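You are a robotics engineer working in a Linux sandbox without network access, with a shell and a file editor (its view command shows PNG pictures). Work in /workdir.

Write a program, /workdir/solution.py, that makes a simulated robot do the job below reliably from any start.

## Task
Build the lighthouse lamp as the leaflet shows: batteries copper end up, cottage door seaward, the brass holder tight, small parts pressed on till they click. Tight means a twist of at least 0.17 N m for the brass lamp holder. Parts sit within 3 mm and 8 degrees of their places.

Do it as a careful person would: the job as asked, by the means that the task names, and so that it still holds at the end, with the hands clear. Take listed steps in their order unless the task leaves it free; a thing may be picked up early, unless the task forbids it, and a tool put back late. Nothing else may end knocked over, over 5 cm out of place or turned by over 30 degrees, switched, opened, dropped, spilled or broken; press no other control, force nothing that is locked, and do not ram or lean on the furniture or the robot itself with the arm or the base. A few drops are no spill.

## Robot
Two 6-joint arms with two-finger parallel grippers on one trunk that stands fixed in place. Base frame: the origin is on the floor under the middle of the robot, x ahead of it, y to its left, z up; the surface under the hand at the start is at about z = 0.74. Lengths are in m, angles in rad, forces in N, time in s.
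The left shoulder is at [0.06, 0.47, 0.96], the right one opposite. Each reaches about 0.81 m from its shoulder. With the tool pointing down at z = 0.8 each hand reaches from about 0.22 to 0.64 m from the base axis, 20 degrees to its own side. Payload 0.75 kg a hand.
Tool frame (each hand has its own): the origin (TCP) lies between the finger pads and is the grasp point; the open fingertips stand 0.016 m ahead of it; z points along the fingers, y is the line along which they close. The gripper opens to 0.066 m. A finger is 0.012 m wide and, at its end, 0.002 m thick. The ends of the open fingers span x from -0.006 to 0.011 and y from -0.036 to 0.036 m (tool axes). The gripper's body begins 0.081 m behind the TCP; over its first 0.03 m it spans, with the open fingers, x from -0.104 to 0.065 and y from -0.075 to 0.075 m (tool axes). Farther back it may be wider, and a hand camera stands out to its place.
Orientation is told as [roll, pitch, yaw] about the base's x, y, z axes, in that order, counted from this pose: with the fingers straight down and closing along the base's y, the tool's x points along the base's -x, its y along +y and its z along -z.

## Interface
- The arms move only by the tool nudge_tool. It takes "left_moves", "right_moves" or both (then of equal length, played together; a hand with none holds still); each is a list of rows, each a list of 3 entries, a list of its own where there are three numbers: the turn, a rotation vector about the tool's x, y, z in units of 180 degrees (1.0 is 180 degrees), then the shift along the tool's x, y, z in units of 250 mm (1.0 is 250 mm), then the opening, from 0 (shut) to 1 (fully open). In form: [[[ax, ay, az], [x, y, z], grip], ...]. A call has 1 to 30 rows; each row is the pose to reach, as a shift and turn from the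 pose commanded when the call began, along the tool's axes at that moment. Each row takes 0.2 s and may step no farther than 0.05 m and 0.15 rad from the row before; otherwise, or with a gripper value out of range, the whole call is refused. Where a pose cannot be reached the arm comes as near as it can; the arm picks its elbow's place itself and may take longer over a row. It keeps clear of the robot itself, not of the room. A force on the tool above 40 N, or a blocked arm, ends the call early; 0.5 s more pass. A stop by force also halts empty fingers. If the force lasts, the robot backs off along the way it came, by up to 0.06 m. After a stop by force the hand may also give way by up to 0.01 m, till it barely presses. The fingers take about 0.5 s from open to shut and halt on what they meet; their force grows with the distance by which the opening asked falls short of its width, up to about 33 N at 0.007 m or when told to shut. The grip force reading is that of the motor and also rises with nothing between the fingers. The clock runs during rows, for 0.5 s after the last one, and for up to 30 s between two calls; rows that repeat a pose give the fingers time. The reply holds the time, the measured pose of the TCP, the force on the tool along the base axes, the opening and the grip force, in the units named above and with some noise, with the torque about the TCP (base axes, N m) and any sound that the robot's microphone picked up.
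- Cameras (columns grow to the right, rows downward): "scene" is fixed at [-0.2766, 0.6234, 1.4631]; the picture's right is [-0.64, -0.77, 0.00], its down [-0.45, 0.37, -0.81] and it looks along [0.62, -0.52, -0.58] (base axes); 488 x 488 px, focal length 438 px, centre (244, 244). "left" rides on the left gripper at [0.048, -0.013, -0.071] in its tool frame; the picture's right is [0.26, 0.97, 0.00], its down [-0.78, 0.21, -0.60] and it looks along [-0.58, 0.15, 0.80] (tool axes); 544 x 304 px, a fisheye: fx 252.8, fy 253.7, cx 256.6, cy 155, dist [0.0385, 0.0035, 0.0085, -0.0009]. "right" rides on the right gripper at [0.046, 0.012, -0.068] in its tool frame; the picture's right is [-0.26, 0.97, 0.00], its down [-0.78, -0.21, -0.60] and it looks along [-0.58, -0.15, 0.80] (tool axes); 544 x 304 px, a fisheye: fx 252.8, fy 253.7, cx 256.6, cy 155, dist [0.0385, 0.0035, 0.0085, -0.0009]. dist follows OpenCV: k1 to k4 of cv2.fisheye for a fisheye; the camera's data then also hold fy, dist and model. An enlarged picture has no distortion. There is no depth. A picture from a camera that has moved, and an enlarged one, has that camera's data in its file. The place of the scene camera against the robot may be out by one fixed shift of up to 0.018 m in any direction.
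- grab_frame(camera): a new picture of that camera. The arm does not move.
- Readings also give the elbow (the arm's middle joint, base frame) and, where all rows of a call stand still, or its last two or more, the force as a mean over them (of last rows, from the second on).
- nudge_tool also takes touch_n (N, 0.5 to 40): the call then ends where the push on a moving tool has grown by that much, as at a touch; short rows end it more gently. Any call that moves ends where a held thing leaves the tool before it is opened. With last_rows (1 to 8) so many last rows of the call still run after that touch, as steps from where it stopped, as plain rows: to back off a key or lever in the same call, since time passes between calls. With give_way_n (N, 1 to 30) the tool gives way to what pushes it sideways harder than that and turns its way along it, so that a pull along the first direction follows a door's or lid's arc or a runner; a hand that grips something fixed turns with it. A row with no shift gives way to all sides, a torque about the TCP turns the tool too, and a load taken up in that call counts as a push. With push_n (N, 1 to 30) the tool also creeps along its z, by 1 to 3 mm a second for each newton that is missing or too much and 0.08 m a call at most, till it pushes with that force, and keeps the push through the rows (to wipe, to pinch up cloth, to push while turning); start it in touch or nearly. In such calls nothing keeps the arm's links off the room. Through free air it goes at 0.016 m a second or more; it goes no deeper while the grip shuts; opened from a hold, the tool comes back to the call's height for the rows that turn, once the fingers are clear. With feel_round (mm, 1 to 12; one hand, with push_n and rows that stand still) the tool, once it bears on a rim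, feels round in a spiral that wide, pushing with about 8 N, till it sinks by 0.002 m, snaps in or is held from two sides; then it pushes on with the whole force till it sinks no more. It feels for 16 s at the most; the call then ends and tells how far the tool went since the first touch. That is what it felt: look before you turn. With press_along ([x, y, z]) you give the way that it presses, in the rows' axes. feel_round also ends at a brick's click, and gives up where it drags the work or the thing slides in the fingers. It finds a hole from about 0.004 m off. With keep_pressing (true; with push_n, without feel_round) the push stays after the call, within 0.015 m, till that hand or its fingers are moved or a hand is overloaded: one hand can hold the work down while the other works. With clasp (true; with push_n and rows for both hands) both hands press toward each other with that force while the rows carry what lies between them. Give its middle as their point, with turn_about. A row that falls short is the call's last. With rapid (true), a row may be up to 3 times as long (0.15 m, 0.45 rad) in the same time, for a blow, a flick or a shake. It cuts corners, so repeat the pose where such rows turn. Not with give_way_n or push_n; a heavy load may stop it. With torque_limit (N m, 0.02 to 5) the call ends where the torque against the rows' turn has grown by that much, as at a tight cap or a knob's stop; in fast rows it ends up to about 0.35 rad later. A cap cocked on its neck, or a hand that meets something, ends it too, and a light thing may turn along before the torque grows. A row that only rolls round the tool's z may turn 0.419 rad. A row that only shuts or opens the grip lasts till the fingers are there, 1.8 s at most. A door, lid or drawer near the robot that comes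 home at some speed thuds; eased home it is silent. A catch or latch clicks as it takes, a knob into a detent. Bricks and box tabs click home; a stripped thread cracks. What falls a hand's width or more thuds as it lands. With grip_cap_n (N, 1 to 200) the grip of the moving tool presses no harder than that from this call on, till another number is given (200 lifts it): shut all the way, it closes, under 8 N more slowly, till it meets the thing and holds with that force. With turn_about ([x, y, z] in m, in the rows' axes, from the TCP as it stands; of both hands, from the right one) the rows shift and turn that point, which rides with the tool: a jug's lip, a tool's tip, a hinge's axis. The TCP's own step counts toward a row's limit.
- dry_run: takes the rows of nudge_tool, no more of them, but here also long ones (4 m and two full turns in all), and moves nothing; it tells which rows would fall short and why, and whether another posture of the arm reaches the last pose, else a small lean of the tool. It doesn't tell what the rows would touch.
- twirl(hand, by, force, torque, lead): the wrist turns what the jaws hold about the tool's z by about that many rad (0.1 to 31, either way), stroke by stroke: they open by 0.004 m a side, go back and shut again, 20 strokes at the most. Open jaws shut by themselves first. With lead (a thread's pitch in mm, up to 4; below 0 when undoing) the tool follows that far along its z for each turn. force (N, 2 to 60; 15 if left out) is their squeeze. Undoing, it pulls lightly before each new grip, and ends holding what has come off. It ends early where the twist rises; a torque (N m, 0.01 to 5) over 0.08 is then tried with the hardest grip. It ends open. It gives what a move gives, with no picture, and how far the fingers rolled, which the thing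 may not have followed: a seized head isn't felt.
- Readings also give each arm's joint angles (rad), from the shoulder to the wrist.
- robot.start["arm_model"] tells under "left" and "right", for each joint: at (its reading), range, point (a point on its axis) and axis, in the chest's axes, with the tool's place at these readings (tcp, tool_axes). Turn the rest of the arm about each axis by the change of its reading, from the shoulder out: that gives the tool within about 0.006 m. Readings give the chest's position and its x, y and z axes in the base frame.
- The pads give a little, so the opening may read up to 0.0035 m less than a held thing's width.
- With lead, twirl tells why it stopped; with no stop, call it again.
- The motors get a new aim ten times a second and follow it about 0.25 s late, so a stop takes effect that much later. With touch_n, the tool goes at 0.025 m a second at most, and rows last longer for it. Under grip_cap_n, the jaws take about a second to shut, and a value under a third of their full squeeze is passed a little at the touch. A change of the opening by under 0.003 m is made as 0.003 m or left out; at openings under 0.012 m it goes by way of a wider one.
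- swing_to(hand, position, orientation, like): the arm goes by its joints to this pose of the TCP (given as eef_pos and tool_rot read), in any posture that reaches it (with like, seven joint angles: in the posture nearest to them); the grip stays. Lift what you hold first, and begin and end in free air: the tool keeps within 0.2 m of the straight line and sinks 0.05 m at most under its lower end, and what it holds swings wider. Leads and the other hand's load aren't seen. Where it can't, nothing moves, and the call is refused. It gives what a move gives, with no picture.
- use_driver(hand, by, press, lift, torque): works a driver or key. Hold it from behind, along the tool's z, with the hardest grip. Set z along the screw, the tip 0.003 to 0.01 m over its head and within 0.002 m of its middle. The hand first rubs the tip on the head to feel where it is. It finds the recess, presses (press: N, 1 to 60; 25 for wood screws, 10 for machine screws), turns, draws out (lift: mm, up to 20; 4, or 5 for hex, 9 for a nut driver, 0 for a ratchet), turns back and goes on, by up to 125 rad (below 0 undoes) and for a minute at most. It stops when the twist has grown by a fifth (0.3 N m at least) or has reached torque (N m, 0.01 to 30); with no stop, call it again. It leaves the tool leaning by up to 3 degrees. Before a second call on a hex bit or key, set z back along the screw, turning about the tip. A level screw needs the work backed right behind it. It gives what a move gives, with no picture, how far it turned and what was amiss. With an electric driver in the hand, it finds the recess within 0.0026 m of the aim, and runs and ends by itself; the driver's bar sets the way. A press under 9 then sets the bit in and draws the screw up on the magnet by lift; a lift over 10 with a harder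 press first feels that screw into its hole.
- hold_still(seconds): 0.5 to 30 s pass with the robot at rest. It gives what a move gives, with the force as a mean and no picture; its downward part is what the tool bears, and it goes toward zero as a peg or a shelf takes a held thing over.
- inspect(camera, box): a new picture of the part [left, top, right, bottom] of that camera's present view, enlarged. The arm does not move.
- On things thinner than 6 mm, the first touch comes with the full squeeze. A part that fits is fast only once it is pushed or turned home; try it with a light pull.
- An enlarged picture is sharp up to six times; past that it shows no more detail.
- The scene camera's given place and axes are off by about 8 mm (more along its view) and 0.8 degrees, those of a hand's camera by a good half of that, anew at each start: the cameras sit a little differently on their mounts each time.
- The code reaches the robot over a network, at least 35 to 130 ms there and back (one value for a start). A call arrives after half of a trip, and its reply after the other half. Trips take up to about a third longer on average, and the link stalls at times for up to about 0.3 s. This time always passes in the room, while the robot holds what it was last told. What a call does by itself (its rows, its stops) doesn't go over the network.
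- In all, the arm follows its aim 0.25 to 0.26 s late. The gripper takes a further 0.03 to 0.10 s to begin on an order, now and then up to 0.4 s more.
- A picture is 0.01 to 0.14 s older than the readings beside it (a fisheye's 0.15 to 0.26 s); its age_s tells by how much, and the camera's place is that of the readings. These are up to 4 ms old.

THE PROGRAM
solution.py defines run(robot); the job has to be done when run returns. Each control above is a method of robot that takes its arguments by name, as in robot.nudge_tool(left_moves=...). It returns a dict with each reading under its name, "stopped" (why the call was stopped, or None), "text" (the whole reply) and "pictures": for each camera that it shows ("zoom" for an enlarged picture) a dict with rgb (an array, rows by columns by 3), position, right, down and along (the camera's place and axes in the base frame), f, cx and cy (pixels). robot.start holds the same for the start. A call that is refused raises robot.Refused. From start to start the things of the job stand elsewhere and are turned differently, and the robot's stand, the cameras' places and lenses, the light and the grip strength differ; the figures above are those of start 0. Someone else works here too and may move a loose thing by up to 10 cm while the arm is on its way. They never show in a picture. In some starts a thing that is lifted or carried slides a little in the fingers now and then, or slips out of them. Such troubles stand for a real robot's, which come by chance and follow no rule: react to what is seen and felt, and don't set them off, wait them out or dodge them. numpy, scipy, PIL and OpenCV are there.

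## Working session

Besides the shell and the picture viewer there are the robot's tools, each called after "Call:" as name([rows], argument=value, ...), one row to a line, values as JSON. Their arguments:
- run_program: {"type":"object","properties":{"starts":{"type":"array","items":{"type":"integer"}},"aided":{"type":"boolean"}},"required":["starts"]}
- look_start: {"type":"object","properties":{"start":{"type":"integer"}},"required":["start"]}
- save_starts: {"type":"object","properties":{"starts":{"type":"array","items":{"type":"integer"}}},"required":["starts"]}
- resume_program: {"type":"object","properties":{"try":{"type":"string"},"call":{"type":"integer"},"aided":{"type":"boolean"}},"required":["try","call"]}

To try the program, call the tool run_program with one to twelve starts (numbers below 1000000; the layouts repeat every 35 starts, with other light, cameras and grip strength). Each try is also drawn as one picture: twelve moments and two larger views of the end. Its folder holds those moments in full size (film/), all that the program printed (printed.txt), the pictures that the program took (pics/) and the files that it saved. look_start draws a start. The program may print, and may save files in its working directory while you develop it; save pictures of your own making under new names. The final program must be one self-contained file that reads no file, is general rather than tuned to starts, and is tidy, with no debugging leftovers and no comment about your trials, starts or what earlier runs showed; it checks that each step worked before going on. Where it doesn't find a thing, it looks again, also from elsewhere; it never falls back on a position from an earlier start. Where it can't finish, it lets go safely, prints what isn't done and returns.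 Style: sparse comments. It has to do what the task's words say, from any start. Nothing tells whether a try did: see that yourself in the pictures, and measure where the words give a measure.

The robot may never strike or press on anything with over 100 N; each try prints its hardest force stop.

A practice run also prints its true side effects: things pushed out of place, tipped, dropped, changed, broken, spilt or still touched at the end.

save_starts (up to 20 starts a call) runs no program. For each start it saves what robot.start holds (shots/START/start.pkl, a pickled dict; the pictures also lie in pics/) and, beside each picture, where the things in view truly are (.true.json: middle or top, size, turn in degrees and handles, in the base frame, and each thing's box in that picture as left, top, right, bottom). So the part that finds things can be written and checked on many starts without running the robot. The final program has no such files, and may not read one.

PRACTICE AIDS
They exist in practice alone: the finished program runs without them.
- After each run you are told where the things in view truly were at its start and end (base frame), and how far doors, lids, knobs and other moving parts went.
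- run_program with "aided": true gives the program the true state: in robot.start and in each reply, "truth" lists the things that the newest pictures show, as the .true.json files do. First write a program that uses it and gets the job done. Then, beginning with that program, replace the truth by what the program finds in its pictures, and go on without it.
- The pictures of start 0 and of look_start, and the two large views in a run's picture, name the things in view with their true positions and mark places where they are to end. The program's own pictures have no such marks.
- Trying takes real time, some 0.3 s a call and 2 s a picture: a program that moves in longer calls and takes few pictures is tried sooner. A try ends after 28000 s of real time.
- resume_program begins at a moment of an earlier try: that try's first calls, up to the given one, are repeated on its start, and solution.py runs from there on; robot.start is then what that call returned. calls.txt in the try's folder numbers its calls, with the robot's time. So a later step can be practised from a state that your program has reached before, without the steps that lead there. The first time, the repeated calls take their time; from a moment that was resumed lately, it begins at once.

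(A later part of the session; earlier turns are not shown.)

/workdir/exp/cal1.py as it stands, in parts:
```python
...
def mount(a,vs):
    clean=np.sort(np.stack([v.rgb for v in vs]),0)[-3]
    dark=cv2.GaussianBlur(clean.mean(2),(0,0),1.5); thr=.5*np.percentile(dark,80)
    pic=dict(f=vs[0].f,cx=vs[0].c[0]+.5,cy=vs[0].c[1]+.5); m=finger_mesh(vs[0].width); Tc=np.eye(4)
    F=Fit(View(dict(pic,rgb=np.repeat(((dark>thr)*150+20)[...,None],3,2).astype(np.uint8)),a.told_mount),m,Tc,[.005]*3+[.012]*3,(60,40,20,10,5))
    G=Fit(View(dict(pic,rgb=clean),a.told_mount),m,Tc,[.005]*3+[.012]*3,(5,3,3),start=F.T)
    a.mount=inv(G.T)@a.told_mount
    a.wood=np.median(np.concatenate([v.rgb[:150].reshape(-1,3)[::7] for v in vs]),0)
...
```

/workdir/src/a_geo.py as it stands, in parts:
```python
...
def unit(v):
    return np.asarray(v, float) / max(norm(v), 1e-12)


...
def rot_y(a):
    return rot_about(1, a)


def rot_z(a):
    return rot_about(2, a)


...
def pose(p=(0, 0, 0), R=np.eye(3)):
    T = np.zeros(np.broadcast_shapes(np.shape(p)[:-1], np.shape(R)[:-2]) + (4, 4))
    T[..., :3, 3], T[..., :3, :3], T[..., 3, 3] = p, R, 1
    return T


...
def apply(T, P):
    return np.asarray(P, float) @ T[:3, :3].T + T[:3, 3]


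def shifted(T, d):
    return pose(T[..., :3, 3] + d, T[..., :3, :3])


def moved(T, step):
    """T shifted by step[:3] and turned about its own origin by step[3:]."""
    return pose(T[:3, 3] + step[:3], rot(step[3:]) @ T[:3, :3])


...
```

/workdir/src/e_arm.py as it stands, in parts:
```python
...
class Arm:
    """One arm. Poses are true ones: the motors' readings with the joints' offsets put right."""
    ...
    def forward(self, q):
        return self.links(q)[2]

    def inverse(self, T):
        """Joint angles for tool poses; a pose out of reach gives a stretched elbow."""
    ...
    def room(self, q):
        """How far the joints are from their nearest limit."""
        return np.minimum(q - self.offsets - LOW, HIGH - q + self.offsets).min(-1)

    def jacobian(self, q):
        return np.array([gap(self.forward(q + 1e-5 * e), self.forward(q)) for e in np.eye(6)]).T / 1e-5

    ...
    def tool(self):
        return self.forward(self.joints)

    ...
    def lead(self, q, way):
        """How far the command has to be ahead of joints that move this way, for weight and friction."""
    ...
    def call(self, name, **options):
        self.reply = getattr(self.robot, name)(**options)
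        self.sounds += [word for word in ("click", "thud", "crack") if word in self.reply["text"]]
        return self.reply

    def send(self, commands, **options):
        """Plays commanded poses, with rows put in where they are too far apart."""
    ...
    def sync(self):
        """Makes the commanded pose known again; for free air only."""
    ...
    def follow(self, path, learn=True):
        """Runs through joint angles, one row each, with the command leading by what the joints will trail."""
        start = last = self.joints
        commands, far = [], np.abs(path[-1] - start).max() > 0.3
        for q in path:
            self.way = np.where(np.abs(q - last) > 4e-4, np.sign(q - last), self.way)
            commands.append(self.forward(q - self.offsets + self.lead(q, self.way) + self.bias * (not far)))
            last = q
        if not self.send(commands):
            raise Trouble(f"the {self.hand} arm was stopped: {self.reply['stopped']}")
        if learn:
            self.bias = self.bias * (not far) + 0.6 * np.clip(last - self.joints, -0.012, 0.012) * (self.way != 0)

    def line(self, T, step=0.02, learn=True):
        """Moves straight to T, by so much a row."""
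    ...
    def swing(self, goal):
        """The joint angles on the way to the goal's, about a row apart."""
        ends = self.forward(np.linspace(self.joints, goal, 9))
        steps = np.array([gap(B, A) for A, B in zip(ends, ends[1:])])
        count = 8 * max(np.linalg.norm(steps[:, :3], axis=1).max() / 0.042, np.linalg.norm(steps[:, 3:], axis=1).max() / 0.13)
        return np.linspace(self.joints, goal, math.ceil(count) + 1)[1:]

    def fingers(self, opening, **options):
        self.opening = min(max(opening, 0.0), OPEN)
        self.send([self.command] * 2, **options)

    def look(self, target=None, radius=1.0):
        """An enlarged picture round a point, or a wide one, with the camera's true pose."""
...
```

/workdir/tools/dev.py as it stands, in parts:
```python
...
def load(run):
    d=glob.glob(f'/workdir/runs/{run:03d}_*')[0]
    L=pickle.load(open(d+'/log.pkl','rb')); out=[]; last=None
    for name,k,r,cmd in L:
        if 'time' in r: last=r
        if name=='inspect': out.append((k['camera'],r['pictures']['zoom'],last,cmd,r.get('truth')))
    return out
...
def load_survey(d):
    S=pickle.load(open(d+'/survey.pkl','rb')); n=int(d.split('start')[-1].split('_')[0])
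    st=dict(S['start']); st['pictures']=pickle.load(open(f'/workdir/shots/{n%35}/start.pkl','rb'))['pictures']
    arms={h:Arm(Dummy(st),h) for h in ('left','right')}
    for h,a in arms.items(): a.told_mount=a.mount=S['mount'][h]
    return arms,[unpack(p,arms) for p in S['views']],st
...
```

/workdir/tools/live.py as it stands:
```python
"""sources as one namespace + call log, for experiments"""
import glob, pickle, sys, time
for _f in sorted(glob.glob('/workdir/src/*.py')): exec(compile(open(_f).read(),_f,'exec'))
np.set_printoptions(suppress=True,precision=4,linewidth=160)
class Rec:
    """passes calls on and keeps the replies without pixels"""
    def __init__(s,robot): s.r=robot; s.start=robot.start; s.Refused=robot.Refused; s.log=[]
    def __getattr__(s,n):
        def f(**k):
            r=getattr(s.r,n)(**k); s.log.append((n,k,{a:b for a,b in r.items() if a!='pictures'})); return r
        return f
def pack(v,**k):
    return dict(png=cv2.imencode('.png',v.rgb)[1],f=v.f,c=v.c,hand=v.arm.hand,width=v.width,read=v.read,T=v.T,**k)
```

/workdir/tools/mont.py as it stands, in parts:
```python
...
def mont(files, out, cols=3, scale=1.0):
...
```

View /workdir/start0/pics/000_scene.png

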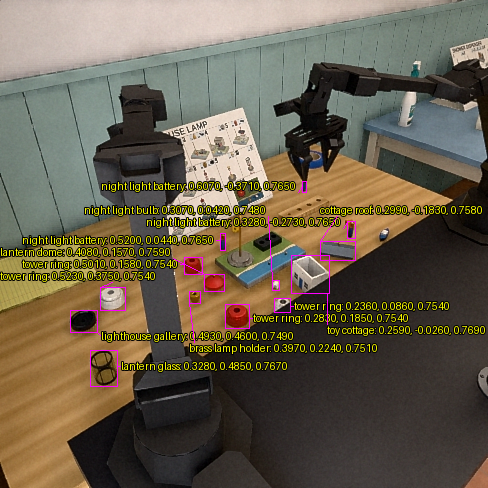

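View /workdir/v/g.png

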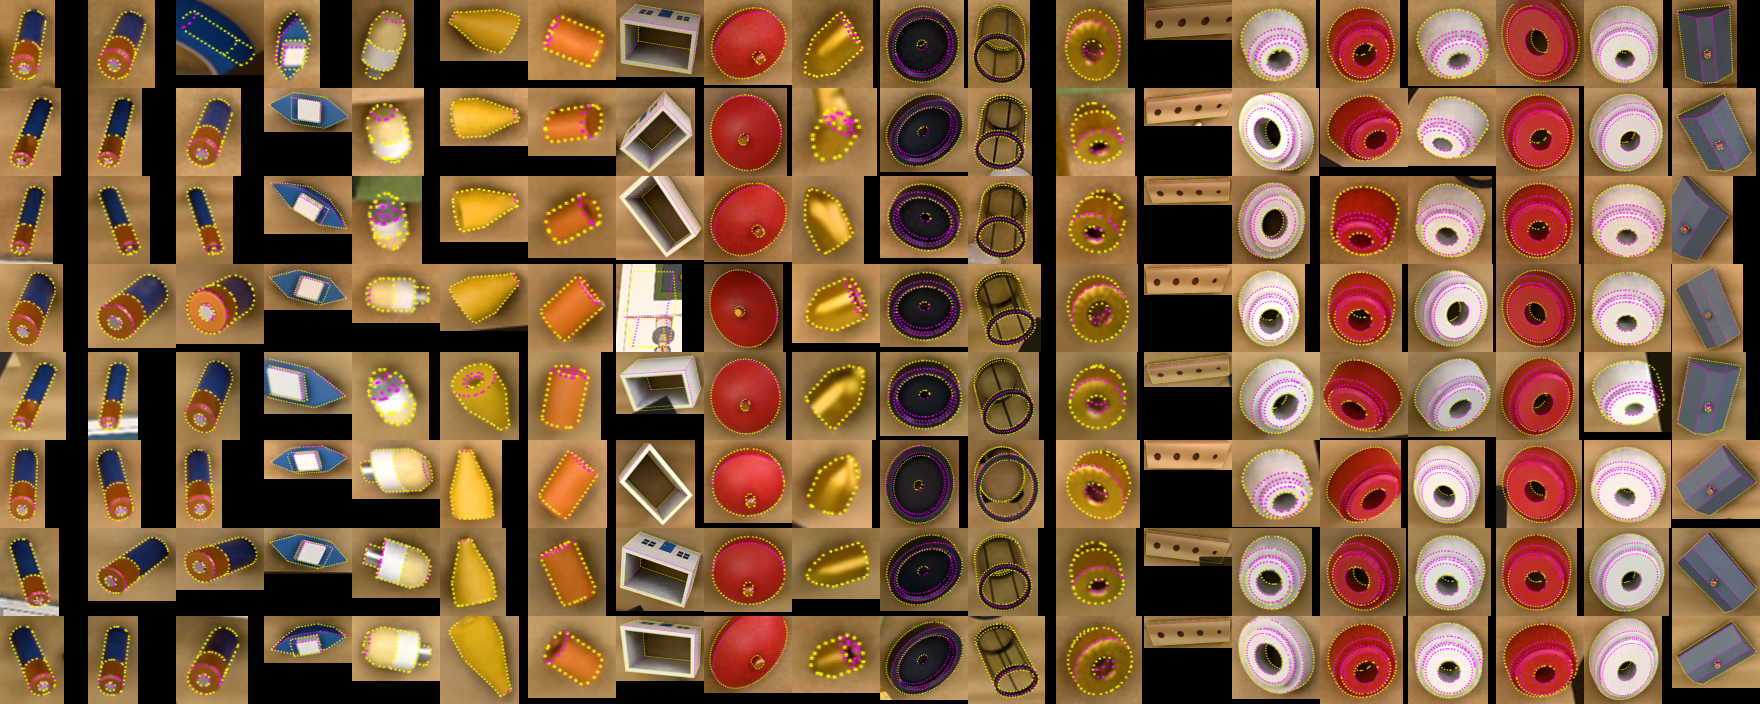

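```bash
cd /workdir; ls -t v | head -60 | tr '\n' ' '; ls runs; ls runs/011_start1; cat runs/011_start1/calls.txt | head -20; cat tools/mont.py; python3 -c "
import json
d=json.load(open('shots/0/pics/'+sorted(__import__('os').listdir('shots/0/pics'))[-1]))
print(str(d)[:1500])"; ls shots/0/pics
```

```text
g.png cmd.py fr.png f2.png f1.png a.png c.png b.png basetex.png 003_start1
004_start1
005_start1
006_start1
007_start1
008_start1
009_start1
009_start2
010_start0
011_start1
011_start2
011_start3
011_start4
011_start5
011_start6
011_start7
011_start8
cal.pkl
calls.txt
film
film.png
pics
printed.txt
solution.py
survey.pkl
1 0.8 s swing_to
2 3.2 s nudge_tool
3 4.0 s swing_to
4 9.1 s nudge_tool
5 10.5 s nudge_tool
6 10.6 s inspect
7 11.8 s nudge_tool
8 11.9 s inspect
9 13.1 s nudge_tool
10 13.1 s inspect
11 14.9 s nudge_tool
12 15.0 s inspect
13 16.2 s nudge_tool
14 16.3 s inspect
15 17.5 s nudge_tool
16 17.5 s inspect
17 18.8 s nudge_tool
18 18.8 s inspect
19 20.0 s nudge_tool
20 21.9 s nudge_tool
import sys, cv2, numpy as np
def mont(files, out, cols=3, scale=1.0):
    ims=[cv2.imread(f) if isinstance(f,str) else f for f in files]
    ims=[cv2.resize(i,None,fx=scale,fy=scale,interpolation=cv2.INTER_CUBIC if scale>1 else cv2.INTER_AREA) for i in ims]
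    h=max(i.shape[0] for i in ims); w=max(i.shape[1] for i in ims)
    rows=(len(ims)+cols-1)//cols
    M=np.zeros((rows*h,cols*w,3),np.uint8)
    for k,i in enumerate(ims):
        r,c=divmod(k,cols); M[r*h:r*h+i.shape[0],c*w:c*w+i.shape[1]]=i
    cv2.imwrite(out,M)
if __name__=='__main__':
    mont(sys.argv[4:],sys.argv[1],int(sys.argv[2]),float(sys.argv[3]))
{'time_s': 0.0, 'things': [{'name': 'tower ring', 'centre': [0.523, 0.375, 0.754], 'size': [0.059, 0.059, 0.028], 'yaw': -83.0, 'tilt': 0, 'foot_top_z': [0.74, 0.768], 'box': [100, 287, 125, 310]}, {'name': 'tower ring', 'centre': [0.283, 0.185, 0.754], 'size': [0.055, 0.055, 0.028], 'yaw': 31.0, 'tilt': 0, 'foot_top_z': [0.74, 0.768], 'box': [225, 304, 249, 328]}, {'name': 'tower ring', 'centre': [0.354, 0.348, 0.754], 'size': [0.051, 0.051, 0.028], 'yaw': 92.0, 'tilt': 0, 'foot_top_z': [0.74, 0.768]}, {'name': 'tower ring', 'centre': [0.501, 0.158, 0.754], 'size': [0.047, 0.047, 0.028], 'yaw': -146.0, 'tilt': 0, 'foot_top_z': [0.74, 0.768], 'box': [184, 257, 202, 274]}, {'name': 'tower ring', 'centre': [0.236, 0.086, 0.754], 'size': [0.043, 0.043, 0.028], 'yaw': -160.0, 'tilt': 0, 'foot_top_z': [0.74, 0.768], 'box': [274, 298, 290, 312]}, {'name': 'night light battery', 'centre': [0.607, -0.371, 0.765], 'size': [0.014, 0.014, 0.05], 'yaw': 108.0, 'tilt': 0, 'foot_top_z': [0.74, 0.79], 'box': [302, 181, 306, 192]}, {'name': 'night light battery', 'centre': [0.328, -0.273, 0.765], 'size': [0.014, 0.014, 0.05], 'yaw': -161.0, 'tilt': 0, 'foot_top_z': [0.74, 0.79], 'box': [347, 221, 355, 238]}, {'name': 'night light battery', 'centre': [0.52, 0.044, 0.765], 'size': [0.014, 0.014, 0.05], 'yaw': -2.0, 'tilt': 0, 'foot_top_z': [0.74, 0.79], 'box': [220, 233, 225, 250]}, {'name': 'lighthouse gallery', 'centre': [0.493,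 0.46, 0.749], 'size': [0.056, 0.056, 0.019], 'yaw': 179.0, 'til
000_left.json
000_left.png
000_left.true.json
000_right.json
000_right.png
000_right.true.json
000_scene.json
000_scene.png
000_scene.true.json
```

```bash
cd /workdir; python3 - <<'E'
s=open('src/e_arm.py').read()
s=s.replace("        if not self.send(commands):\n","        if not self.send(commands + commands[-1:] * 3):\n")
open('src/e_arm.py','w').write(s)
E
cat > solution.py <<'E'
import sys; sys.path.insert(0,'/workdir/tools'); sys.path.insert(0,'/workdir/exp')
from live import *
def run(robot):
    rb=Rec(robot); arms=[Arm(rb,h) for h in ('left','right')]; V=[]; E=[]
    cal,Bp=pickle.load(open('/workdir/runs/011_start5/cal.pkl','rb'))
    for a in arms: a.offsets,a.mount,a.wood=cal[a.hand]
    def go(a,T):
        q=a.inverse(T); a.follow(a.swing(q)); E.append((a.hand,q,a.joints,a.way.copy()))
    def park(a): go(a,pose([.25,.6*a.side,1.05],DOWN_TOOL))
    for a in arms: a.sync(); park(a)
    B=Bp[:3,3]+[0,0,.03]; rng=np.random.default_rng(1)
    for a in arms:
        s=a.side; n=0; Q=[]
        while len(Q)<30:
            R=rot_z(rng.uniform(-3.14,3.14))@rot_y(-rng.uniform(-.55,.7))@DOWN_TOOL
            sight=R@unit([-.42,.11*s,.9]); T=pose(B-sight*rng.uniform(.24,.33)-R@a.mount[:3,3],R); q=a.inverse(T)
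            pts=apply(T,[[0,0,.016],[-.12,0,-.093],[.067,0,-.068],[-.12,0,-.136]])
            if a.room(q)>0 and pts[:,2].min()>.92 and pts[:,0].max()<.62: Q.append(q)
        Q.sort(key=lambda q:q[5]+q[3])
        for q in Q:
            way=a.swing(q); lo=min(apply(T,[[0,0,.016],[-.12,0,-.093],[.067,0,-.068]])[:,2].min() for T in a.forward(way))
            if lo<.915:
                up=np.array([0,-.3,0,0,0,0]); a.follow(a.swing(a.joints+up)); a.follow(a.swing(q+up))
            go(a,a.forward(q)); V.append((a.look(B,.15),'base',a.way.copy()))
        a.follow(a.swing(a.joints+[0,-.3,0,0,0,0]))
        if s==1:
            go(a,pose([.40,.1,1.0],rot_y(-.7)@rot_z(-.26)@DOWN_TOOL)); V.append((a.look(),'leaf',a.way.copy())); V.append((a.look([.72,0,.9],.16),'leaf',a.way.copy()))
        park(a)
    pickle.dump(dict(views=[pack(v,tag=t,way=w) for v,t,w in V],start={k:v for k,v in robot.start.items() if k!='pictures'},mount={a.hand:a.told_mount for a in arms},moves=E),open('survey.pkl','wb'))
E
```

```text
(no output)
```

Call:
run_program(starts=[5])

```text
start 5: the program ran to its end; ended at 154 s after 132 calls; force stops 0; side effects: none; picture: runs/012_start5/film.png
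truly, at the start (base frame, m): tower ring middle [0.578, 0.216, 0.754], turned -131.0 degrees; tower ring middle [0.378, 0.156, 0.754], turned -157.0 degrees; tower ring middle [0.583, 0.453, 0.754], turned 66.0 degrees; tower ring middle [0.587, 0.07, 0.754], turned 157.0 degrees; tower ring middle [0.41, 0.391, 0.754], turned -137.0 degrees; night light battery middle [0.609, -0.176, 0.765], turned 6.0 degrees; night light battery middle [0.624, -0.037, 0.765], turned -112.0 degrees; night light battery middle [0.491, -0.137, 0.765], turned 5.0 degrees; lighthouse gallery middle [0.419, 0.28, 0.749], turned -107.0 degrees; lantern glass middle [0.577, 0.358, 0.767], turned 84.0 degrees; lantern dome middle [0.279, 0.259, 0.759], turned -160.0 degrees; toy cottage middle [0.312, -0.139, 0.769], turned 87.0 degrees; cottage roof middle [0.534, -0.438, 0.758], turned 163.0 degrees; brass lamp holder middle [0.356, -0.051, 0.751], turned 97.0 degrees; night light bulb middle [0.578, -0.062, 0.748], turned 15.0 degrees; brass finial middle [0.25, 0.052, 0.747], turned 131.0 degrees
truly, at the end (base frame, m): tower ring middle [0.578, 0.216, 0.754], turned -131.0 degrees; tower ring middle [0.378, 0.156, 0.754], turned -157.0 degrees; tower ring middle [0.587, 0.07, 0.754], turned 157.0 degrees; tower ring middle [0.41, 0.391, 0.754], turned -137.0 degrees; night light battery middle [0.609, -0.176, 0.765], turned 6.0 degrees; night light battery middle [0.624, -0.037, 0.765], turned -112.0 degrees; night light battery middle [0.491, -0.137, 0.765], turned 5.0 degrees; lighthouse gallery middle [0.419, 0.28, 0.749], turned -107.0 degrees; lantern glass middle [0.577, 0.358, 0.767], turned 84.0 degrees; lantern dome middle [0.279, 0.259, 0.759], turned -160.0 degrees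; toy cottage middle [0.312, -0.139, 0.769], turned 87.0 degrees; cottage roof middle [0.534, -0.438, 0.758], turned 163.0 degrees; brass lamp holder middle [0.356, -0.051, 0.751], turned 97.0 degrees; night light bulb middle [0.578, -0.062, 0.748], turned 15.0 degrees; brass finial middle [0.25, 0.052, 0.747], turned 131.0 degrees; toy buoy middle [0.44, -0.16, 0.748], turned 1.0 degrees
```

```bash
cd /workdir/exp; cat > cal5.py <<'E'
from cal1 import *
arms,V,st=load_survey('/workdir/runs/012_start5'); cal,B=pickle.load(open('/workdir/runs/011_start5/cal.pkl','rb'))
S=pickle.load(open('/workdir/runs/012_start5/survey.pkl','rb'))
for h,a in arms.items(): a.offsets,a.mount,a.wood=cal[h]
obs=[]
for v,p in zip(V,S['views']):
    v.arm.aim(v); v.way=p['way']
    if v.tag=='base':
        F=Fit(v,BASE,B,[.01]*3+[.03]*3,(16,10,6,3,3)); print(round(F.score,2),end=' ')
        if F.score>.6: obs.append((v.arm.hand,v.read,v.way,inv(v.T)@F.T,F.info,F.T))
pickle.dump((obs,{h:a.mount for h,a in arms.items()},B),open('cal5.pkl','wb'))
mont([v.rgb[...,::-1].copy() for v in V if v.tag=='leaf'],'/workdir/v/g.png',2,1.6)
E
python3 cal5.py
```

```text
0.98 0.98 0.98 0.98 0.97 0.96 0.97 0.97 0.88 0.98 0.97 0.96 0.96 0.96 0.96 0.98 0.96 0.95 0.96 0.97 0.96 0.96 0.98 0.98 0.95 0.98 0.98 0.98 0.99 0.98 0.96 0.97 0.97 0.97 0.97 0.99 0.89 0.95 0.9 0.93 0.94 0.91 0.97 0.97 0.9 0.94 0.97 0.96 0.96 0.93 0.94 0.95 0.96 0.94 0.98 0.96 0.96 0.98 0.97 0.97 
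```

View /workdir/v/g.png

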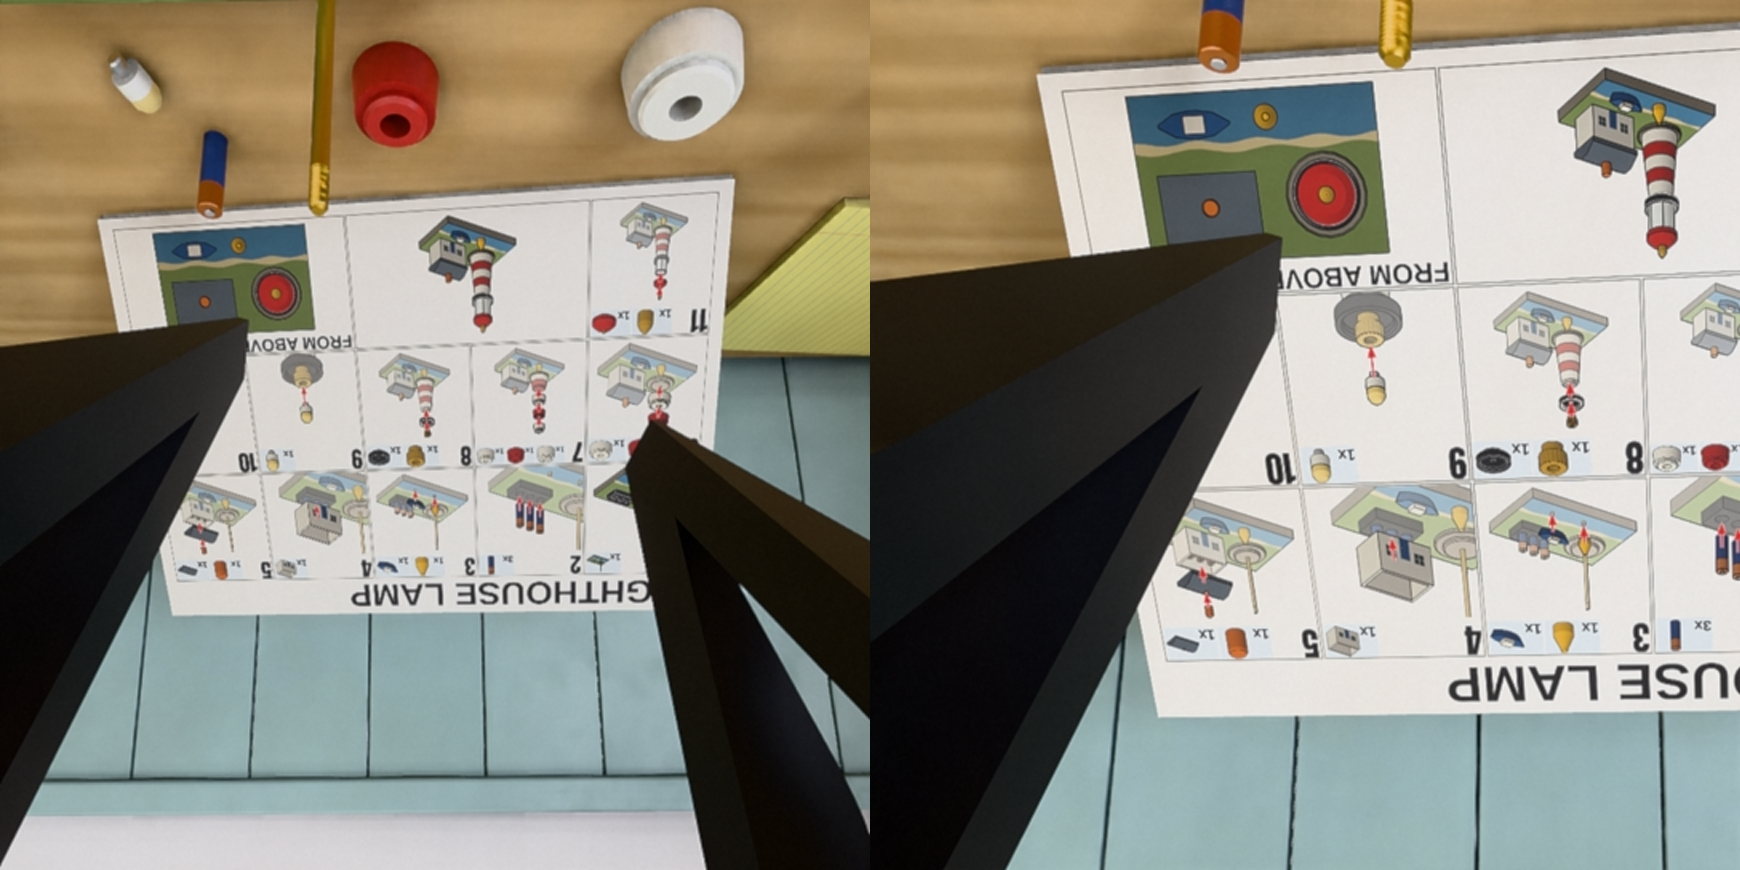

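```bash
cd /workdir/exp; cat > cal6.py <<'E'
from cal1 import *
obs,mounts,B=pickle.load(open('cal5.pkl','rb'))
arms,V,st=load_survey('/workdir/runs/012_start5')
def weight(a,q): return (a.lead(q,0)/-np.where(SAG>0,SAG,1))
for name,use in (('off',()),('+flex',('flex',)),('+play',('play',)),('+both',('flex','play')),('+both+scale',('flex','play','scale')),('+f',('flex','play','f'))):
  for h,a in arms.items():
    O=[o for o in obs if o[0]==h]; W=[weight(a,o[1]) for o in O]; qm=np.mean([o[1] for o in O],0)
    def res(x,raw=False):
        Bx=moved(B,x[:6]); out=[]
        for o,w in zip(O,W):
            q=o[1]+x[6:12]+x[18:24]*w*('flex' in use)+x[24:30]*o[2]*('play' in use)+x[30:36]*(o[1]-qm)*('scale' in use)
            rel=o[3].copy(); rel[2,3]*=1+x[36]*('f' in use)
            out.append(gap(a.forward(q)@moved(mounts[h],x[12:18])@rel,Bx))
        if raw: return np.array(out)
        return np.r_[(np.array(out)/([.0005]*3+[.002]*3)).ravel(),x[:6]/[1,1,1e-4,1e-4,1e-4,1],x[6:12]/.05,x[12:18]/([.0004]*3+[.003]*3),x[18:]/.02]
    x=least_squares(res,np.zeros(37)).x; r=res(x,True)
    print(name,h,'rms',(np.sqrt((r**2).mean(0))*1e3).round(2),'B',(x[:2]*1e3).round(1),'dm',(x[12:18]*1e3).round(1))
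    if 'play' in use and 'flex' in use: print('     flex',(x[18:24]*1e3).round(1),'play',(x[24:30]*1e3).round(1),'scale',(x[30:]*1e3).round(1))
E
python3 cal6.py
```

```text
off left rms [0.15 0.18 0.23 0.97 1.53 0.57] B [ 4.4 -2.1] dm [ 1.3 -0.1  0.3  0.2 -0.1 -0.8]
off right rms [0.29 0.32 0.29 0.77 1.2  0.78] B [ 9.  -0.8] dm [ 0.8  0.4  0.  -1.3 -0.4  0.2]
+flex left rms [0.15 0.18 0.19 0.99 1.46 0.64] B [ 4.3 -2. ] dm [ 1.3 -0.1  0.2  0.1 -0.3 -0.8]
+flex right rms [0.29 0.3  0.28 0.83 1.13 0.8 ] B [ 9.  -0.8] dm [ 0.8  0.4 -0.1 -1.2 -0.5  0.1]
+play left rms [0.16 0.18 0.23 0.97 1.51 0.55] B [ 4.4 -2.1] dm [ 1.3 -0.1  0.3  0.2 -0.1 -0.8]
+play right rms [0.26 0.31 0.27 0.74 1.18 0.77] B [ 9.  -0.9] dm [ 0.8  0.4  0.  -1.4 -0.5  0.1]
+both left rms [0.15 0.19 0.17 0.98 1.45 0.63] B [ 4.3 -2. ] dm [ 1.3 -0.1  0.2  0.1 -0.3 -0.8]
     flex [ 0.   0.3  2.  -1.3 -5.3  0. ] play [-0.1 -0.2  0.  -0.1 -0.1 -0. ] scale [0. 0. 0. 0. 0. 0. 0.]
+both right rms [0.28 0.29 0.27 0.78 1.06 0.78] B [ 9.  -0.9] dm [ 0.8  0.4 -0.2 -1.4 -0.5  0.1]
     flex [-0.   0.1 -1.7 -1.7  0.8  0. ] play [-0.1 -0.1 -0.4 -0.3 -0.  -0.2] scale [0. 0. 0. 0. 0. 0. 0.]
+both+scale left rms [0.14 0.19 0.18 0.97 1.43 0.58] B [ 4.3 -2.1] dm [ 1.2 -0.1  0.2  0.  -0.4 -0.8]
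     flex [-0.   0.7  1.7 -3.2  0.1  0. ] play [-0.1 -0.2 -0.1 -0.1 -0.1 -0.1] scale [ 0.1  2.3  4.  -0.8  4.4 -0.1  0. ]
+both+scale right rms [0.25 0.25 0.25 0.9  0.85 0.6 ] B [ 9.3 -0.5] dm [ 0.6  0.4  0.2 -1.5 -1.  -0.1]
     flex [-0.   0.7 -2.2 -3.3 -1.6  0. ] play [-0.1 -0.1 -0.5 -0.3  0.  -0.1] scale [3.4 3.1 5.6 1.  1.1 0.  0. ]
+f left rms [0.16 0.18 0.18 1.   1.43 0.72] B [ 4.4 -2.1] dm [ 0.7  0.   0.5 -0.1 -0.6 -0.7]
     flex [-0.   0.2  2.2 -3.4 -7.2 -0. ] play [-0.1 -0.2 -0.1 -0.2 -0.1 -0.1] scale [ 0.   0.   0.   0.   0.   0.  -3.8]
+f right rms [0.26 0.31 0.27 0.8  0.94 0.81] B [ 9.1 -0.8] dm [ 0.2  0.2  0.2 -1.3 -0.8 -0.1]
     flex [-0.  -0.1 -1.9 -3.7 -0.6 -0. ] play [-0.2 -0.1 -0.4 -0.3 -0.  -0.2] scale [ 0.   0.   0.   0.   0.   0.  -3.8]
```

```bash
cd /workdir; cat > solution.py <<'E'
import sys; sys.path.insert(0,'/workdir/tools'); sys.path.insert(0,'/workdir/exp')
from live import *
def run(robot):
    rb=Rec(robot); a=Arm(rb,'left'); E=[]
    cal,Bp=pickle.load(open('/workdir/runs/011_start5/cal.pkl','rb'))
    a.offsets,a.mount,a.wood=cal[a.hand]
    a.sync(); a.fingers(0.0)
    for n,(xy,R) in enumerate((((.30,.55),DOWN_TOOL),((.46,.6),rot_y(-.6)@DOWN_TOOL),((.36,.58),rot_z(1.4)@rot_y(-.5)@DOWN_TOOL),((.4,.58),rot_z(-1.57)@DOWN_TOOL))):
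        T=pose(np.array([*xy,TABLE])-R@[.004,0,.016],R)
        a.follow(a.swing(a.inverse(shifted(T,[0,0,.1])))); a.line(shifted(T,[0,0,.012])); a.line(shifted(T,[0,0,.007]))
        for dz in (5,3,1,-1,-3,-5,-8,-11,-14,-17,-20,-24):
            q=a.inverse(shifted(T,[0,0,dz*MM])); a.follow([q],learn=False); r=a.call('hold_still',seconds=.5)
            E.append((n,dz,q,a.joints,a.inverse(a.command),r))
            print(n,dz,((a.tool[:3,3]-T[:3,3])*1e3).round(1),((a.joints-q)*1e3).round(1),r['left_force'],r['left_wrist_torque'])
            if r['left_force'][2]>26: break
        if n==0: print(r['text'],r.keys())
        a.line(shifted(T,[0,0,.1]),learn=False)
    pickle.dump(E,open('log.pkl','wb'))
E
```

```text
(no output)
```

Call:
run_program(starts=[5])

```text
start 5: the program ran to its end; ended at 102 s after 66 calls; force stops 0; side effects: none; picture: runs/013_start5/film.png
truly, at the start (base frame, m): tower ring middle [0.578, 0.216, 0.754], turned -131.0 degrees; tower ring middle [0.378, 0.156, 0.754], turned -157.0 degrees; tower ring middle [0.583, 0.453, 0.754], turned 66.0 degrees; tower ring middle [0.587, 0.07, 0.754], turned 157.0 degrees; tower ring middle [0.41, 0.391, 0.754], turned -137.0 degrees; night light battery middle [0.609, -0.176, 0.765], turned 6.0 degrees; night light battery middle [0.624, -0.037, 0.765], turned -112.0 degrees; night light battery middle [0.491, -0.137, 0.765], turned 5.0 degrees; lighthouse gallery middle [0.419, 0.28, 0.749], turned -107.0 degrees; lantern glass middle [0.577, 0.358, 0.767], turned 84.0 degrees; lantern dome middle [0.279, 0.259, 0.759], turned -160.0 degrees; toy cottage middle [0.312, -0.139, 0.769], turned 87.0 degrees; cottage roof middle [0.534, -0.438, 0.758], turned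 163.0 degrees; brass lamp holder middle [0.356, -0.051, 0.751], turned 97.0 degrees; night light bulb middle [0.578, -0.062, 0.748], turned 15.0 degrees; brass finial middle [0.25, 0.052, 0.747], turned 131.0 degrees
truly, at the end (base frame, m): tower ring middle [0.578, 0.216, 0.754], turned -131.0 degrees; tower ring middle [0.378, 0.156, 0.754], turned -157.0 degrees; tower ring middle [0.583, 0.453, 0.754], turned 66.0 degrees; tower ring middle [0.587, 0.07, 0.754], turned 157.0 degrees; tower ring middle [0.41, 0.391, 0.754], turned -137.0 degrees; night light battery middle [0.609, -0.176, 0.765], turned 6.0 degrees; night light battery middle [0.624, -0.037, 0.765], turned -112.0 degrees; night light battery middle [0.491, -0.137, 0.765], turned 5.0 degrees; lighthouse gallery middle [0.419, 0.28, 0.749], turned -107.0 degrees; lantern glass middle [0.577, 0.358, 0.767], turned 84.0 degrees; lantern dome middle [0.279, 0.259, 0.759], turned -160.0 degrees; toy cottage middle [0.312, -0.139, 0.769], turned 87.0 degrees; cottage roof middle [0.534, -0.438, 0.758], turned 163.0 degrees; brass lamp holder middle [0.356, -0.051, 0.751], turned 97.0 degrees; night light bulb middle [0.578, -0.062, 0.748], turned 15.0 degrees; brass finial middle [0.25, 0.052, 0.747], turned 131.0 degrees
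[0.0, -0.6, -0.9]
right_mean force: [-0.4, -0.48, -0.38]
right_wrist_torque: [0.01, -0.01, 0.0]
right_gripper_width: 0.0659
right_finger_force: 0.0
right_joint angles: [0.909, 0.291, 0.0, 1.248, -0.002, 1.618, 0.906]
right_elbow: [0.148, -0.3571, 1.2301]
chest position: [-0.0005, -0.0005, 0.9601]
chest axes: [[1.0, 0.0, 0.0006], [0.0, 1.0, 0.0007], [-0.0006, -0.0007, 1.0]] dict_keys(['stopped', 'text', 'time', 'left_eef_pos', 'left_tool_rot', 'left_force', 'left_mean force', 'left_wrist_torque', 'left_gripper_width', 'left_finger_force', 'left_joint angles', 'left_elbow', 'right_eef_pos', 'right_tool_rot', 'right_force', 'right_mean force', 'right_wrist_torque', 'right_gripper_width', 'right_finger_force', 'right_joint angles', 'right_elbow', 'chest position', 'chest axes', 'pictures'])
1 5 [-0.2 -0.7  4.2] [ 1.   2.7  0.3  4.6  5.3 -2.3] [-0.6, -0.7, 0.5] [0.03, 0.06, 0.05]
1 3 [-0.7 -0.9  2.2] [  0.1   1.2  -0.3  20.4   0.  -18.8] [-6.5, -2.0, 8.6] [-0.05, 0.09, -0.05]
1 1 [ 0.4 -0.5  2.2] [-1.2 -3.1  1.7 -5.1  1.9  2.4] [-7.8, -1.8, 10.9] [0.03, 0.19, -0.04]
1 -1 [ 0.8 -0.3  1.9] [  3.6  -6.9   2.3  16.6   9.9 -10.3] [-10.5, -3.1, 15.6] [0.0, 0.28, -0.01]
1 -3 [ 1.3 -0.3  1.8] [ -2.8 -13.3   4.9 -12.9   0.9  10. ] [-16.4, -5.2, 24.8] [-0.13, 0.22, -0.09]
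1 -5 [ 1.4 -0.3  1.6] [ -0.9 -19.2   6.1   5.1   1.7  -6.8] [-18.6, -5.7, 26.3] [-0.08, 0.38, 0.01]
2 5 [ 0.6 -0.1  4.9] [ 1.4 -1.1  1.8  7.5 -5.9 -6.3] [-1.0, 0.2, 1.0] [0.06, 0.0, 0.01]
2 3 [0.2 0.  3.7] [ 0.2 -2.8  1.1  1.  -0.6  0.2] [-1.5, -0.3, 1.3] [-0.05, -0.04, -0.03]
2 1 [0.4 0.1 3.1] [-1.  -6.5 -0.5 -7.8  4.9 10.9] [-6.5, -1.9, 10.5] [-0.03, 0.16, 0.08]
2 -1 [0.6 0.3 2.7] [ -1.9 -11.5   0.3  -9.6   8.4  15.4] [-10.5, -6.0, 23.0] [-0.22, 0.18, 0.01]
2 -3 [0.6 0.4 2.6] [ -2.5 -18.5   2.7 -11.8  10.5  19. ] [-12.5, -7.4, 25.6] [-0.24, 0.24, 0.03]
2 -5 [0.6 0.3 2.4] [ -5.2 -24.    3.9 -15.2  16.   21.6] [-16.5, -8.8, 33.7] [-0.29, 0.23, 0.05]
3 5 [ 1.1 -0.4  5. ] [-2.2  0.8 -1.6  0.8 -2.1 -4.4] [-2.1, -0.3, 1.9] [-0.05, 0.06, 0.01]
3 3 [-0.6 -0.9  2. ] [-3.7  3.3 -1.   5.2  3.2 -9.3] [-0.5, 0.6, 0.4] [0.02, 0.06, 0.02]
3 1 [-0.5 -0.6  1.4] [-1.9 -0.  -2.2  1.9  8.5 -4.9] [-3.5, 0.2, 6.7] [-0.05, 0.04, -0.02]
3 -1 [-0.5 -0.6  1.3] [-1.9 -5.4 -2.1  1.9 13.8 -4.8] [-3.8, -0.9, 10.7] [0.02, 0.1, -0.05]
3 -3 [-0.3 -0.5  1.1] [ -1.8 -10.1  -2.9   1.9  19.2  -4.7] [-7.1, -2.0, 19.9] [-0.08, 0.16, -0.03]
3 -5 [-0.3 -0.5  0.9] [ -1.6 -15.2  -2.8   1.9  24.3  -4.5] [-10.3, -3.2, 27.3] [-0.08, 0.21, -0.01]
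```

```bash
cd /workdir; cat runs/013*/printed.txt | cut -c1-420
```

```text
0 5 [0.8 0.4 4.9] [ 1.   0.6 -0.3 -1.5 -4.2  5.8] [0.3, 0.4, 0.9] [-0.03, 0.1, -0.05]
0 3 [0.2 0.1 3.2] [ 0.2 -1.3  0.7 -0.3 -1.4  3. ] [1.0, 0.2, 1.5] [-0.02, 0.07, -0.02]
0 1 [-0.6 -0.   1.1] [-0.3 -0.5  0.1  3.2  3.1 -2.7] [-4.6, -0.7, 4.6] [-0.02, -0.05, 0.05]
0 -1 [-0.5  0.1  0.9] [-0.1 -7.4 -0.3  3.2 10.4 -2.5] [-6.5, -1.4, 14.7] [-0.02, 0.03, 0.04]
0 -3 [-0.4  0.2  0.7] [  0.1 -14.3  -0.6   3.1  17.6  -2.2] [-8.4, -2.2, 23.9] [-0.09, 0.17, 0.02]
0 -5 [-0.3  0.3  0.4] [  0.6 -20.8  -0.1   2.2  22.7  -0.9] [-11.4, -2.9, 36.4] [-0.07, 0.26, -0.01]
time: 24.2
left_eef_pos: [0.3134, 0.5521, 0.7549]
left_tool_rot: [-0.01, -0.003, 0.014]
left_force: [-11.4, -2.9, 36.4]
left_mean force: [-11.26, -2.5, 35.54]
left_wrist_torque: [-0.07, 0.26, -0.01]
left_gripper_width: 0.0
left_finger_force: 21.9
left_joint angles: [-0.321, 0.298, 0.0, 2.426, 0.024, 0.417, -0.33]
left_elbow: [0.1979, 0.5159, 1.2289]
right_eef_pos: [0.3307, -0.123, 1.0396]
right_tool_rot: [-0.014, 0.007, 0.003]
right_force: [0.0, -0.6, -0.9]
right_mean force: [-0.4, -0.48, -0.38]
right_wrist_torque: [0.01, -0.01, 0.0]
right_gripper_width: 0.0659
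right_finger_force: 0.0
right_joint angles: [0.909, 0.291, 0.0, 1.248, -0.002, 1.618, 0.906]
right_elbow: [0.148, -0.3571, 1.2301]
chest position: [-0.0005, -0.0005, 0.9601]
chest axes: [[1.0, 0.0, 0.0006], [0.0, 1.0, 0.0007], [-0.0006, -0.0007, 1.0]] dict_keys(['stopped', 'text', 'time', 'left_eef_pos', 'left_tool_rot', 'left_force', 'left_mean force', 'left_wrist_torque', 'left_gripper_width', 'left_finger_force', 'left_joint angles', 'left_elbow', 'right_eef_pos', 'right_tool_rot', 'right_force', 'right_mean force', 'right_wrist_torque', 'right_gripper_width', 'right_finger_force', 'r
1 5 [-0.2 -0.7  4.2] [ 1.   2.7  0.3  4.6  5.3 -2.3] [-0.6, -0.7, 0.5] [0.03, 0.06, 0.05]
1 3 [-0.7 -0.9  2.2] [  0.1   1.2  -0.3  20.4   0.  -18.8] [-6.5, -2.0, 8.6] [-0.05, 0.09, -0.05]
1 1 [ 0.4 -0.5  2.2] [-1.2 -3.1  1.7 -5.1  1.9  2.4] [-7.8, -1.8, 10.9] [0.03, 0.19, -0.04]
1 -1 [ 0.8 -0.3  1.9] [  3.6  -6.9   2.3  16.6   9.9 -10.3] [-10.5, -3.1, 15.6] [0.0, 0.28, -0.01]
1 -3 [ 1.3 -0.3  1.8] [ -2.8 -13.3   4.9 -12.9   0.9  10. ] [-16.4, -5.2, 24.8] [-0.13, 0.22, -0.09]
1 -5 [ 1.4 -0.3  1.6] [ -0.9 -19.2   6.1   5.1   1.7  -6.8] [-18.6, -5.7, 26.3] [-0.08, 0.38, 0.01]
2 5 [ 0.6 -0.1  4.9] [ 1.4 -1.1  1.8  7.5 -5.9 -6.3] [-1.0, 0.2, 1.0] [0.06, 0.0, 0.01]
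2 3 [0.2 0.  3.7] [ 0.2 -2.8  1.1  1.  -0.6  0.2] [-1.5, -0.3, 1.3] [-0.05, -0.04, -0.03]
2 1 [0.4 0.1 3.1] [-1.  -6.5 -0.5 -7.8  4.9 10.9] [-6.5, -1.9, 10.5] [-0.03, 0.16, 0.08]
2 -1 [0.6 0.3 2.7] [ -1.9 -11.5   0.3  -9.6   8.4  15.4] [-10.5, -6.0, 23.0] [-0.22, 0.18, 0.01]
2 -3 [0.6 0.4 2.6] [ -2.5 -18.5   2.7 -11.8  10.5  19. ] [-12.5, -7.4, 25.6] [-0.24, 0.24, 0.03]
2 -5 [0.6 0.3 2.4] [ -5.2 -24.    3.9 -15.2  16.   21.6] [-16.5, -8.8, 33.7] [-0.29, 0.23, 0.05]
3 5 [ 1.1 -0.4  5. ] [-2.2  0.8 -1.6  0.8 -2.1 -4.4] [-2.1, -0.3, 1.9] [-0.05, 0.06, 0.01]
3 3 [-0.6 -0.9  2. ] [-3.7  3.3 -1.   5.2  3.2 -9.3] [-0.5, 0.6, 0.4] [0.02, 0.06, 0.02]
3 1 [-0.5 -0.6  1.4] [-1.9 -0.  -2.2  1.9  8.5 -4.9] [-3.5, 0.2, 6.7] [-0.05, 0.04, -0.02]
3 -1 [-0.5 -0.6  1.3] [-1.9 -5.4 -2.1  1.9 13.8 -4.8] [-3.8, -0.9, 10.7] [0.02, 0.1, -0.05]
3 -3 [-0.3 -0.5  1.1] [ -1.8 -10.1  -2.9   1.9  19.2  -4.7] [-7.1, -2.0, 19.9] [-0.08, 0.16, -0.03]
3 -5 [-0.3 -0.5  0.9] [ -1.6 -15.2  -2.8   1.9  24.3  -4.5] [-10.3, -3.2, 27.3] [-0.08, 0.21, -0.01]
```

```bash
cd /workdir/exp; cat > stiff2.py <<'E'
from cal1 import *
arms,V,st=load_survey('/workdir/runs/011_start5'); a=arms['left']; a.offsets=pickle.load(open('/workdir/runs/011_start5/cal.pkl','rb'))[0]['left'][0]
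E=pickle.load(open(glob.glob('/workdir/runs/013*/log.pkl')[0],'rb'))
X=[];Y=[]
for n,dz,q,j,c,r in E:
    jr=np.delete(r['left_joint angles'],2)
    tau=a.jacobian(j).T@np.r_[r['left_mean force'],r['left_wrist_torque']]; d=(jr-c+a.lead(q,0))*1e3
    X.append(tau); Y.append(d); print(n,dz,tau.round(2),d.round(1))
E
python3 stiff2.py
```

```text
0 5 [-0.11 -0.43 -0.42  0.03 -0.04  0.05] [-644.1   -6.5  -11.    59.1    5.4 -674.8]
0 3 [-0.04 -0.41 -0.25  0.01  0.02  0.02] [-639.7   -7.3  -11.    55.7    6.2 -669.8]
0 1 [ 0.13 -0.32  1.39 -0.04  0.77 -0.05] [-637.7   -6.2   -1.8   48.7   12.9 -660.8]
0 -1 [ 0.08 -1.99  1.69 -0.03  1.39 -0.04] [-637.7  -14.    -3.7   53.1   20.6 -665.8]
0 -3 [ 0.21 -4.51  1.05  0.03  1.77 -0.02] [-639.7  -20.9   -3.5   53.1   26.3 -665.8]
0 -5 [ 0.28 -6.51  1.58  0.1   2.57  0.01] [-639.7  -28.9   -3.3   53.1   32.  -665.8]
1 5 [-0.13 -0.27 -0.17 -0.03  0.07 -0.02] [ -874.3   -11.8    -7.7  4256.8    -2.2 -4995. ]
1 3 [-0.2  -1.78  1.61  0.2   0.12  0.01] [ -869.9   -13.6     1.2  4275.5    -0.  -5013.4]
1 1 [ 0.23 -2.48  1.36  0.18 -0.03  0.05] [ -869.9   -17.4     2.1  4327.7    -4.3 -5066.3]
1 -1 [ 0.03 -3.74  1.77  0.22  0.18  0.01] [ -876.3   -22.2     3.   4349.5     0.5 -5094.7]
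1 -3 [ 0.01 -6.4   2.4   0.3   0.54  0.  ] [ -868.9   -27.1     6.   4406.7     3.5 -5146.7]
1 -5 [ 0.08 -6.66  3.27  0.33  0.33 -0.05] [ -874.3   -33.9     7.1  4423.5    -6.  -5164.2]
2 5 [-0.09 -0.38 -0.41  0.09  0.02 -0.  ] [  -92.2    -7.9    -7.5 -2161.5    -2.5  4706.3]
2 3 [ 0.23  0.04  0.78 -0.13  0.27  0.  ] [  -87.8   -11.2     2.3 -2174.2    -5.2  4720.7]
2 1 [ 0.22 -1.45  1.63 -0.34  1.15  0.  ] [  -87.8   -15.6     0.9 -2185.9     6.4  4734.1]
2 -1 [-0.47 -4.44  2.24 -0.5   1.91  0.06] [  -91.2   -19.      1.7 -2204.7    11.3  4754.6]
2 -3 [-0.64 -5.05  2.98 -0.69  2.25  0.07] [  -89.2   -26.4     2.5 -2217.6    14.   4771.1]
2 -5 [-0.78 -6.62  3.47 -0.82  2.84  0.04] [  -87.2   -31.8     5.3 -2236.5    17.7  4791.7]
3 5 [ 0.06 -0.08  0.6  -0.01  0.42 -0.01] [ -601.4   -12.4     6.5    50.7    -3.5 -3759. ]
3 3 [-0.01 -0.18  0.25 -0.01  0.23 -0.02] [ -605.8    -9.1    -4.1    49.7     2.1 -3762. ]
3 1 [ 0.04 -2.13 -0.15  0.02  0.54  0.02] [ -607.8   -13.7    -4.     49.7     5.7 -3764. ]
3 -1 [ 0.08 -3.07 -0.12  0.11  0.85  0.05] [ -607.8   -19.4    -3.9    49.7    11.3 -3764. ]
3 -3 [ 0.03 -5.49  0.15  0.03  1.74  0.03] [ -607.8   -23.1    -3.8    49.7    14.8 -3764. ]
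3 -5 [ 0.09 -7.    0.6   0.03  2.45  0.01] [ -607.8   -28.7    -3.6    50.7    20.4 -3764.9]
```

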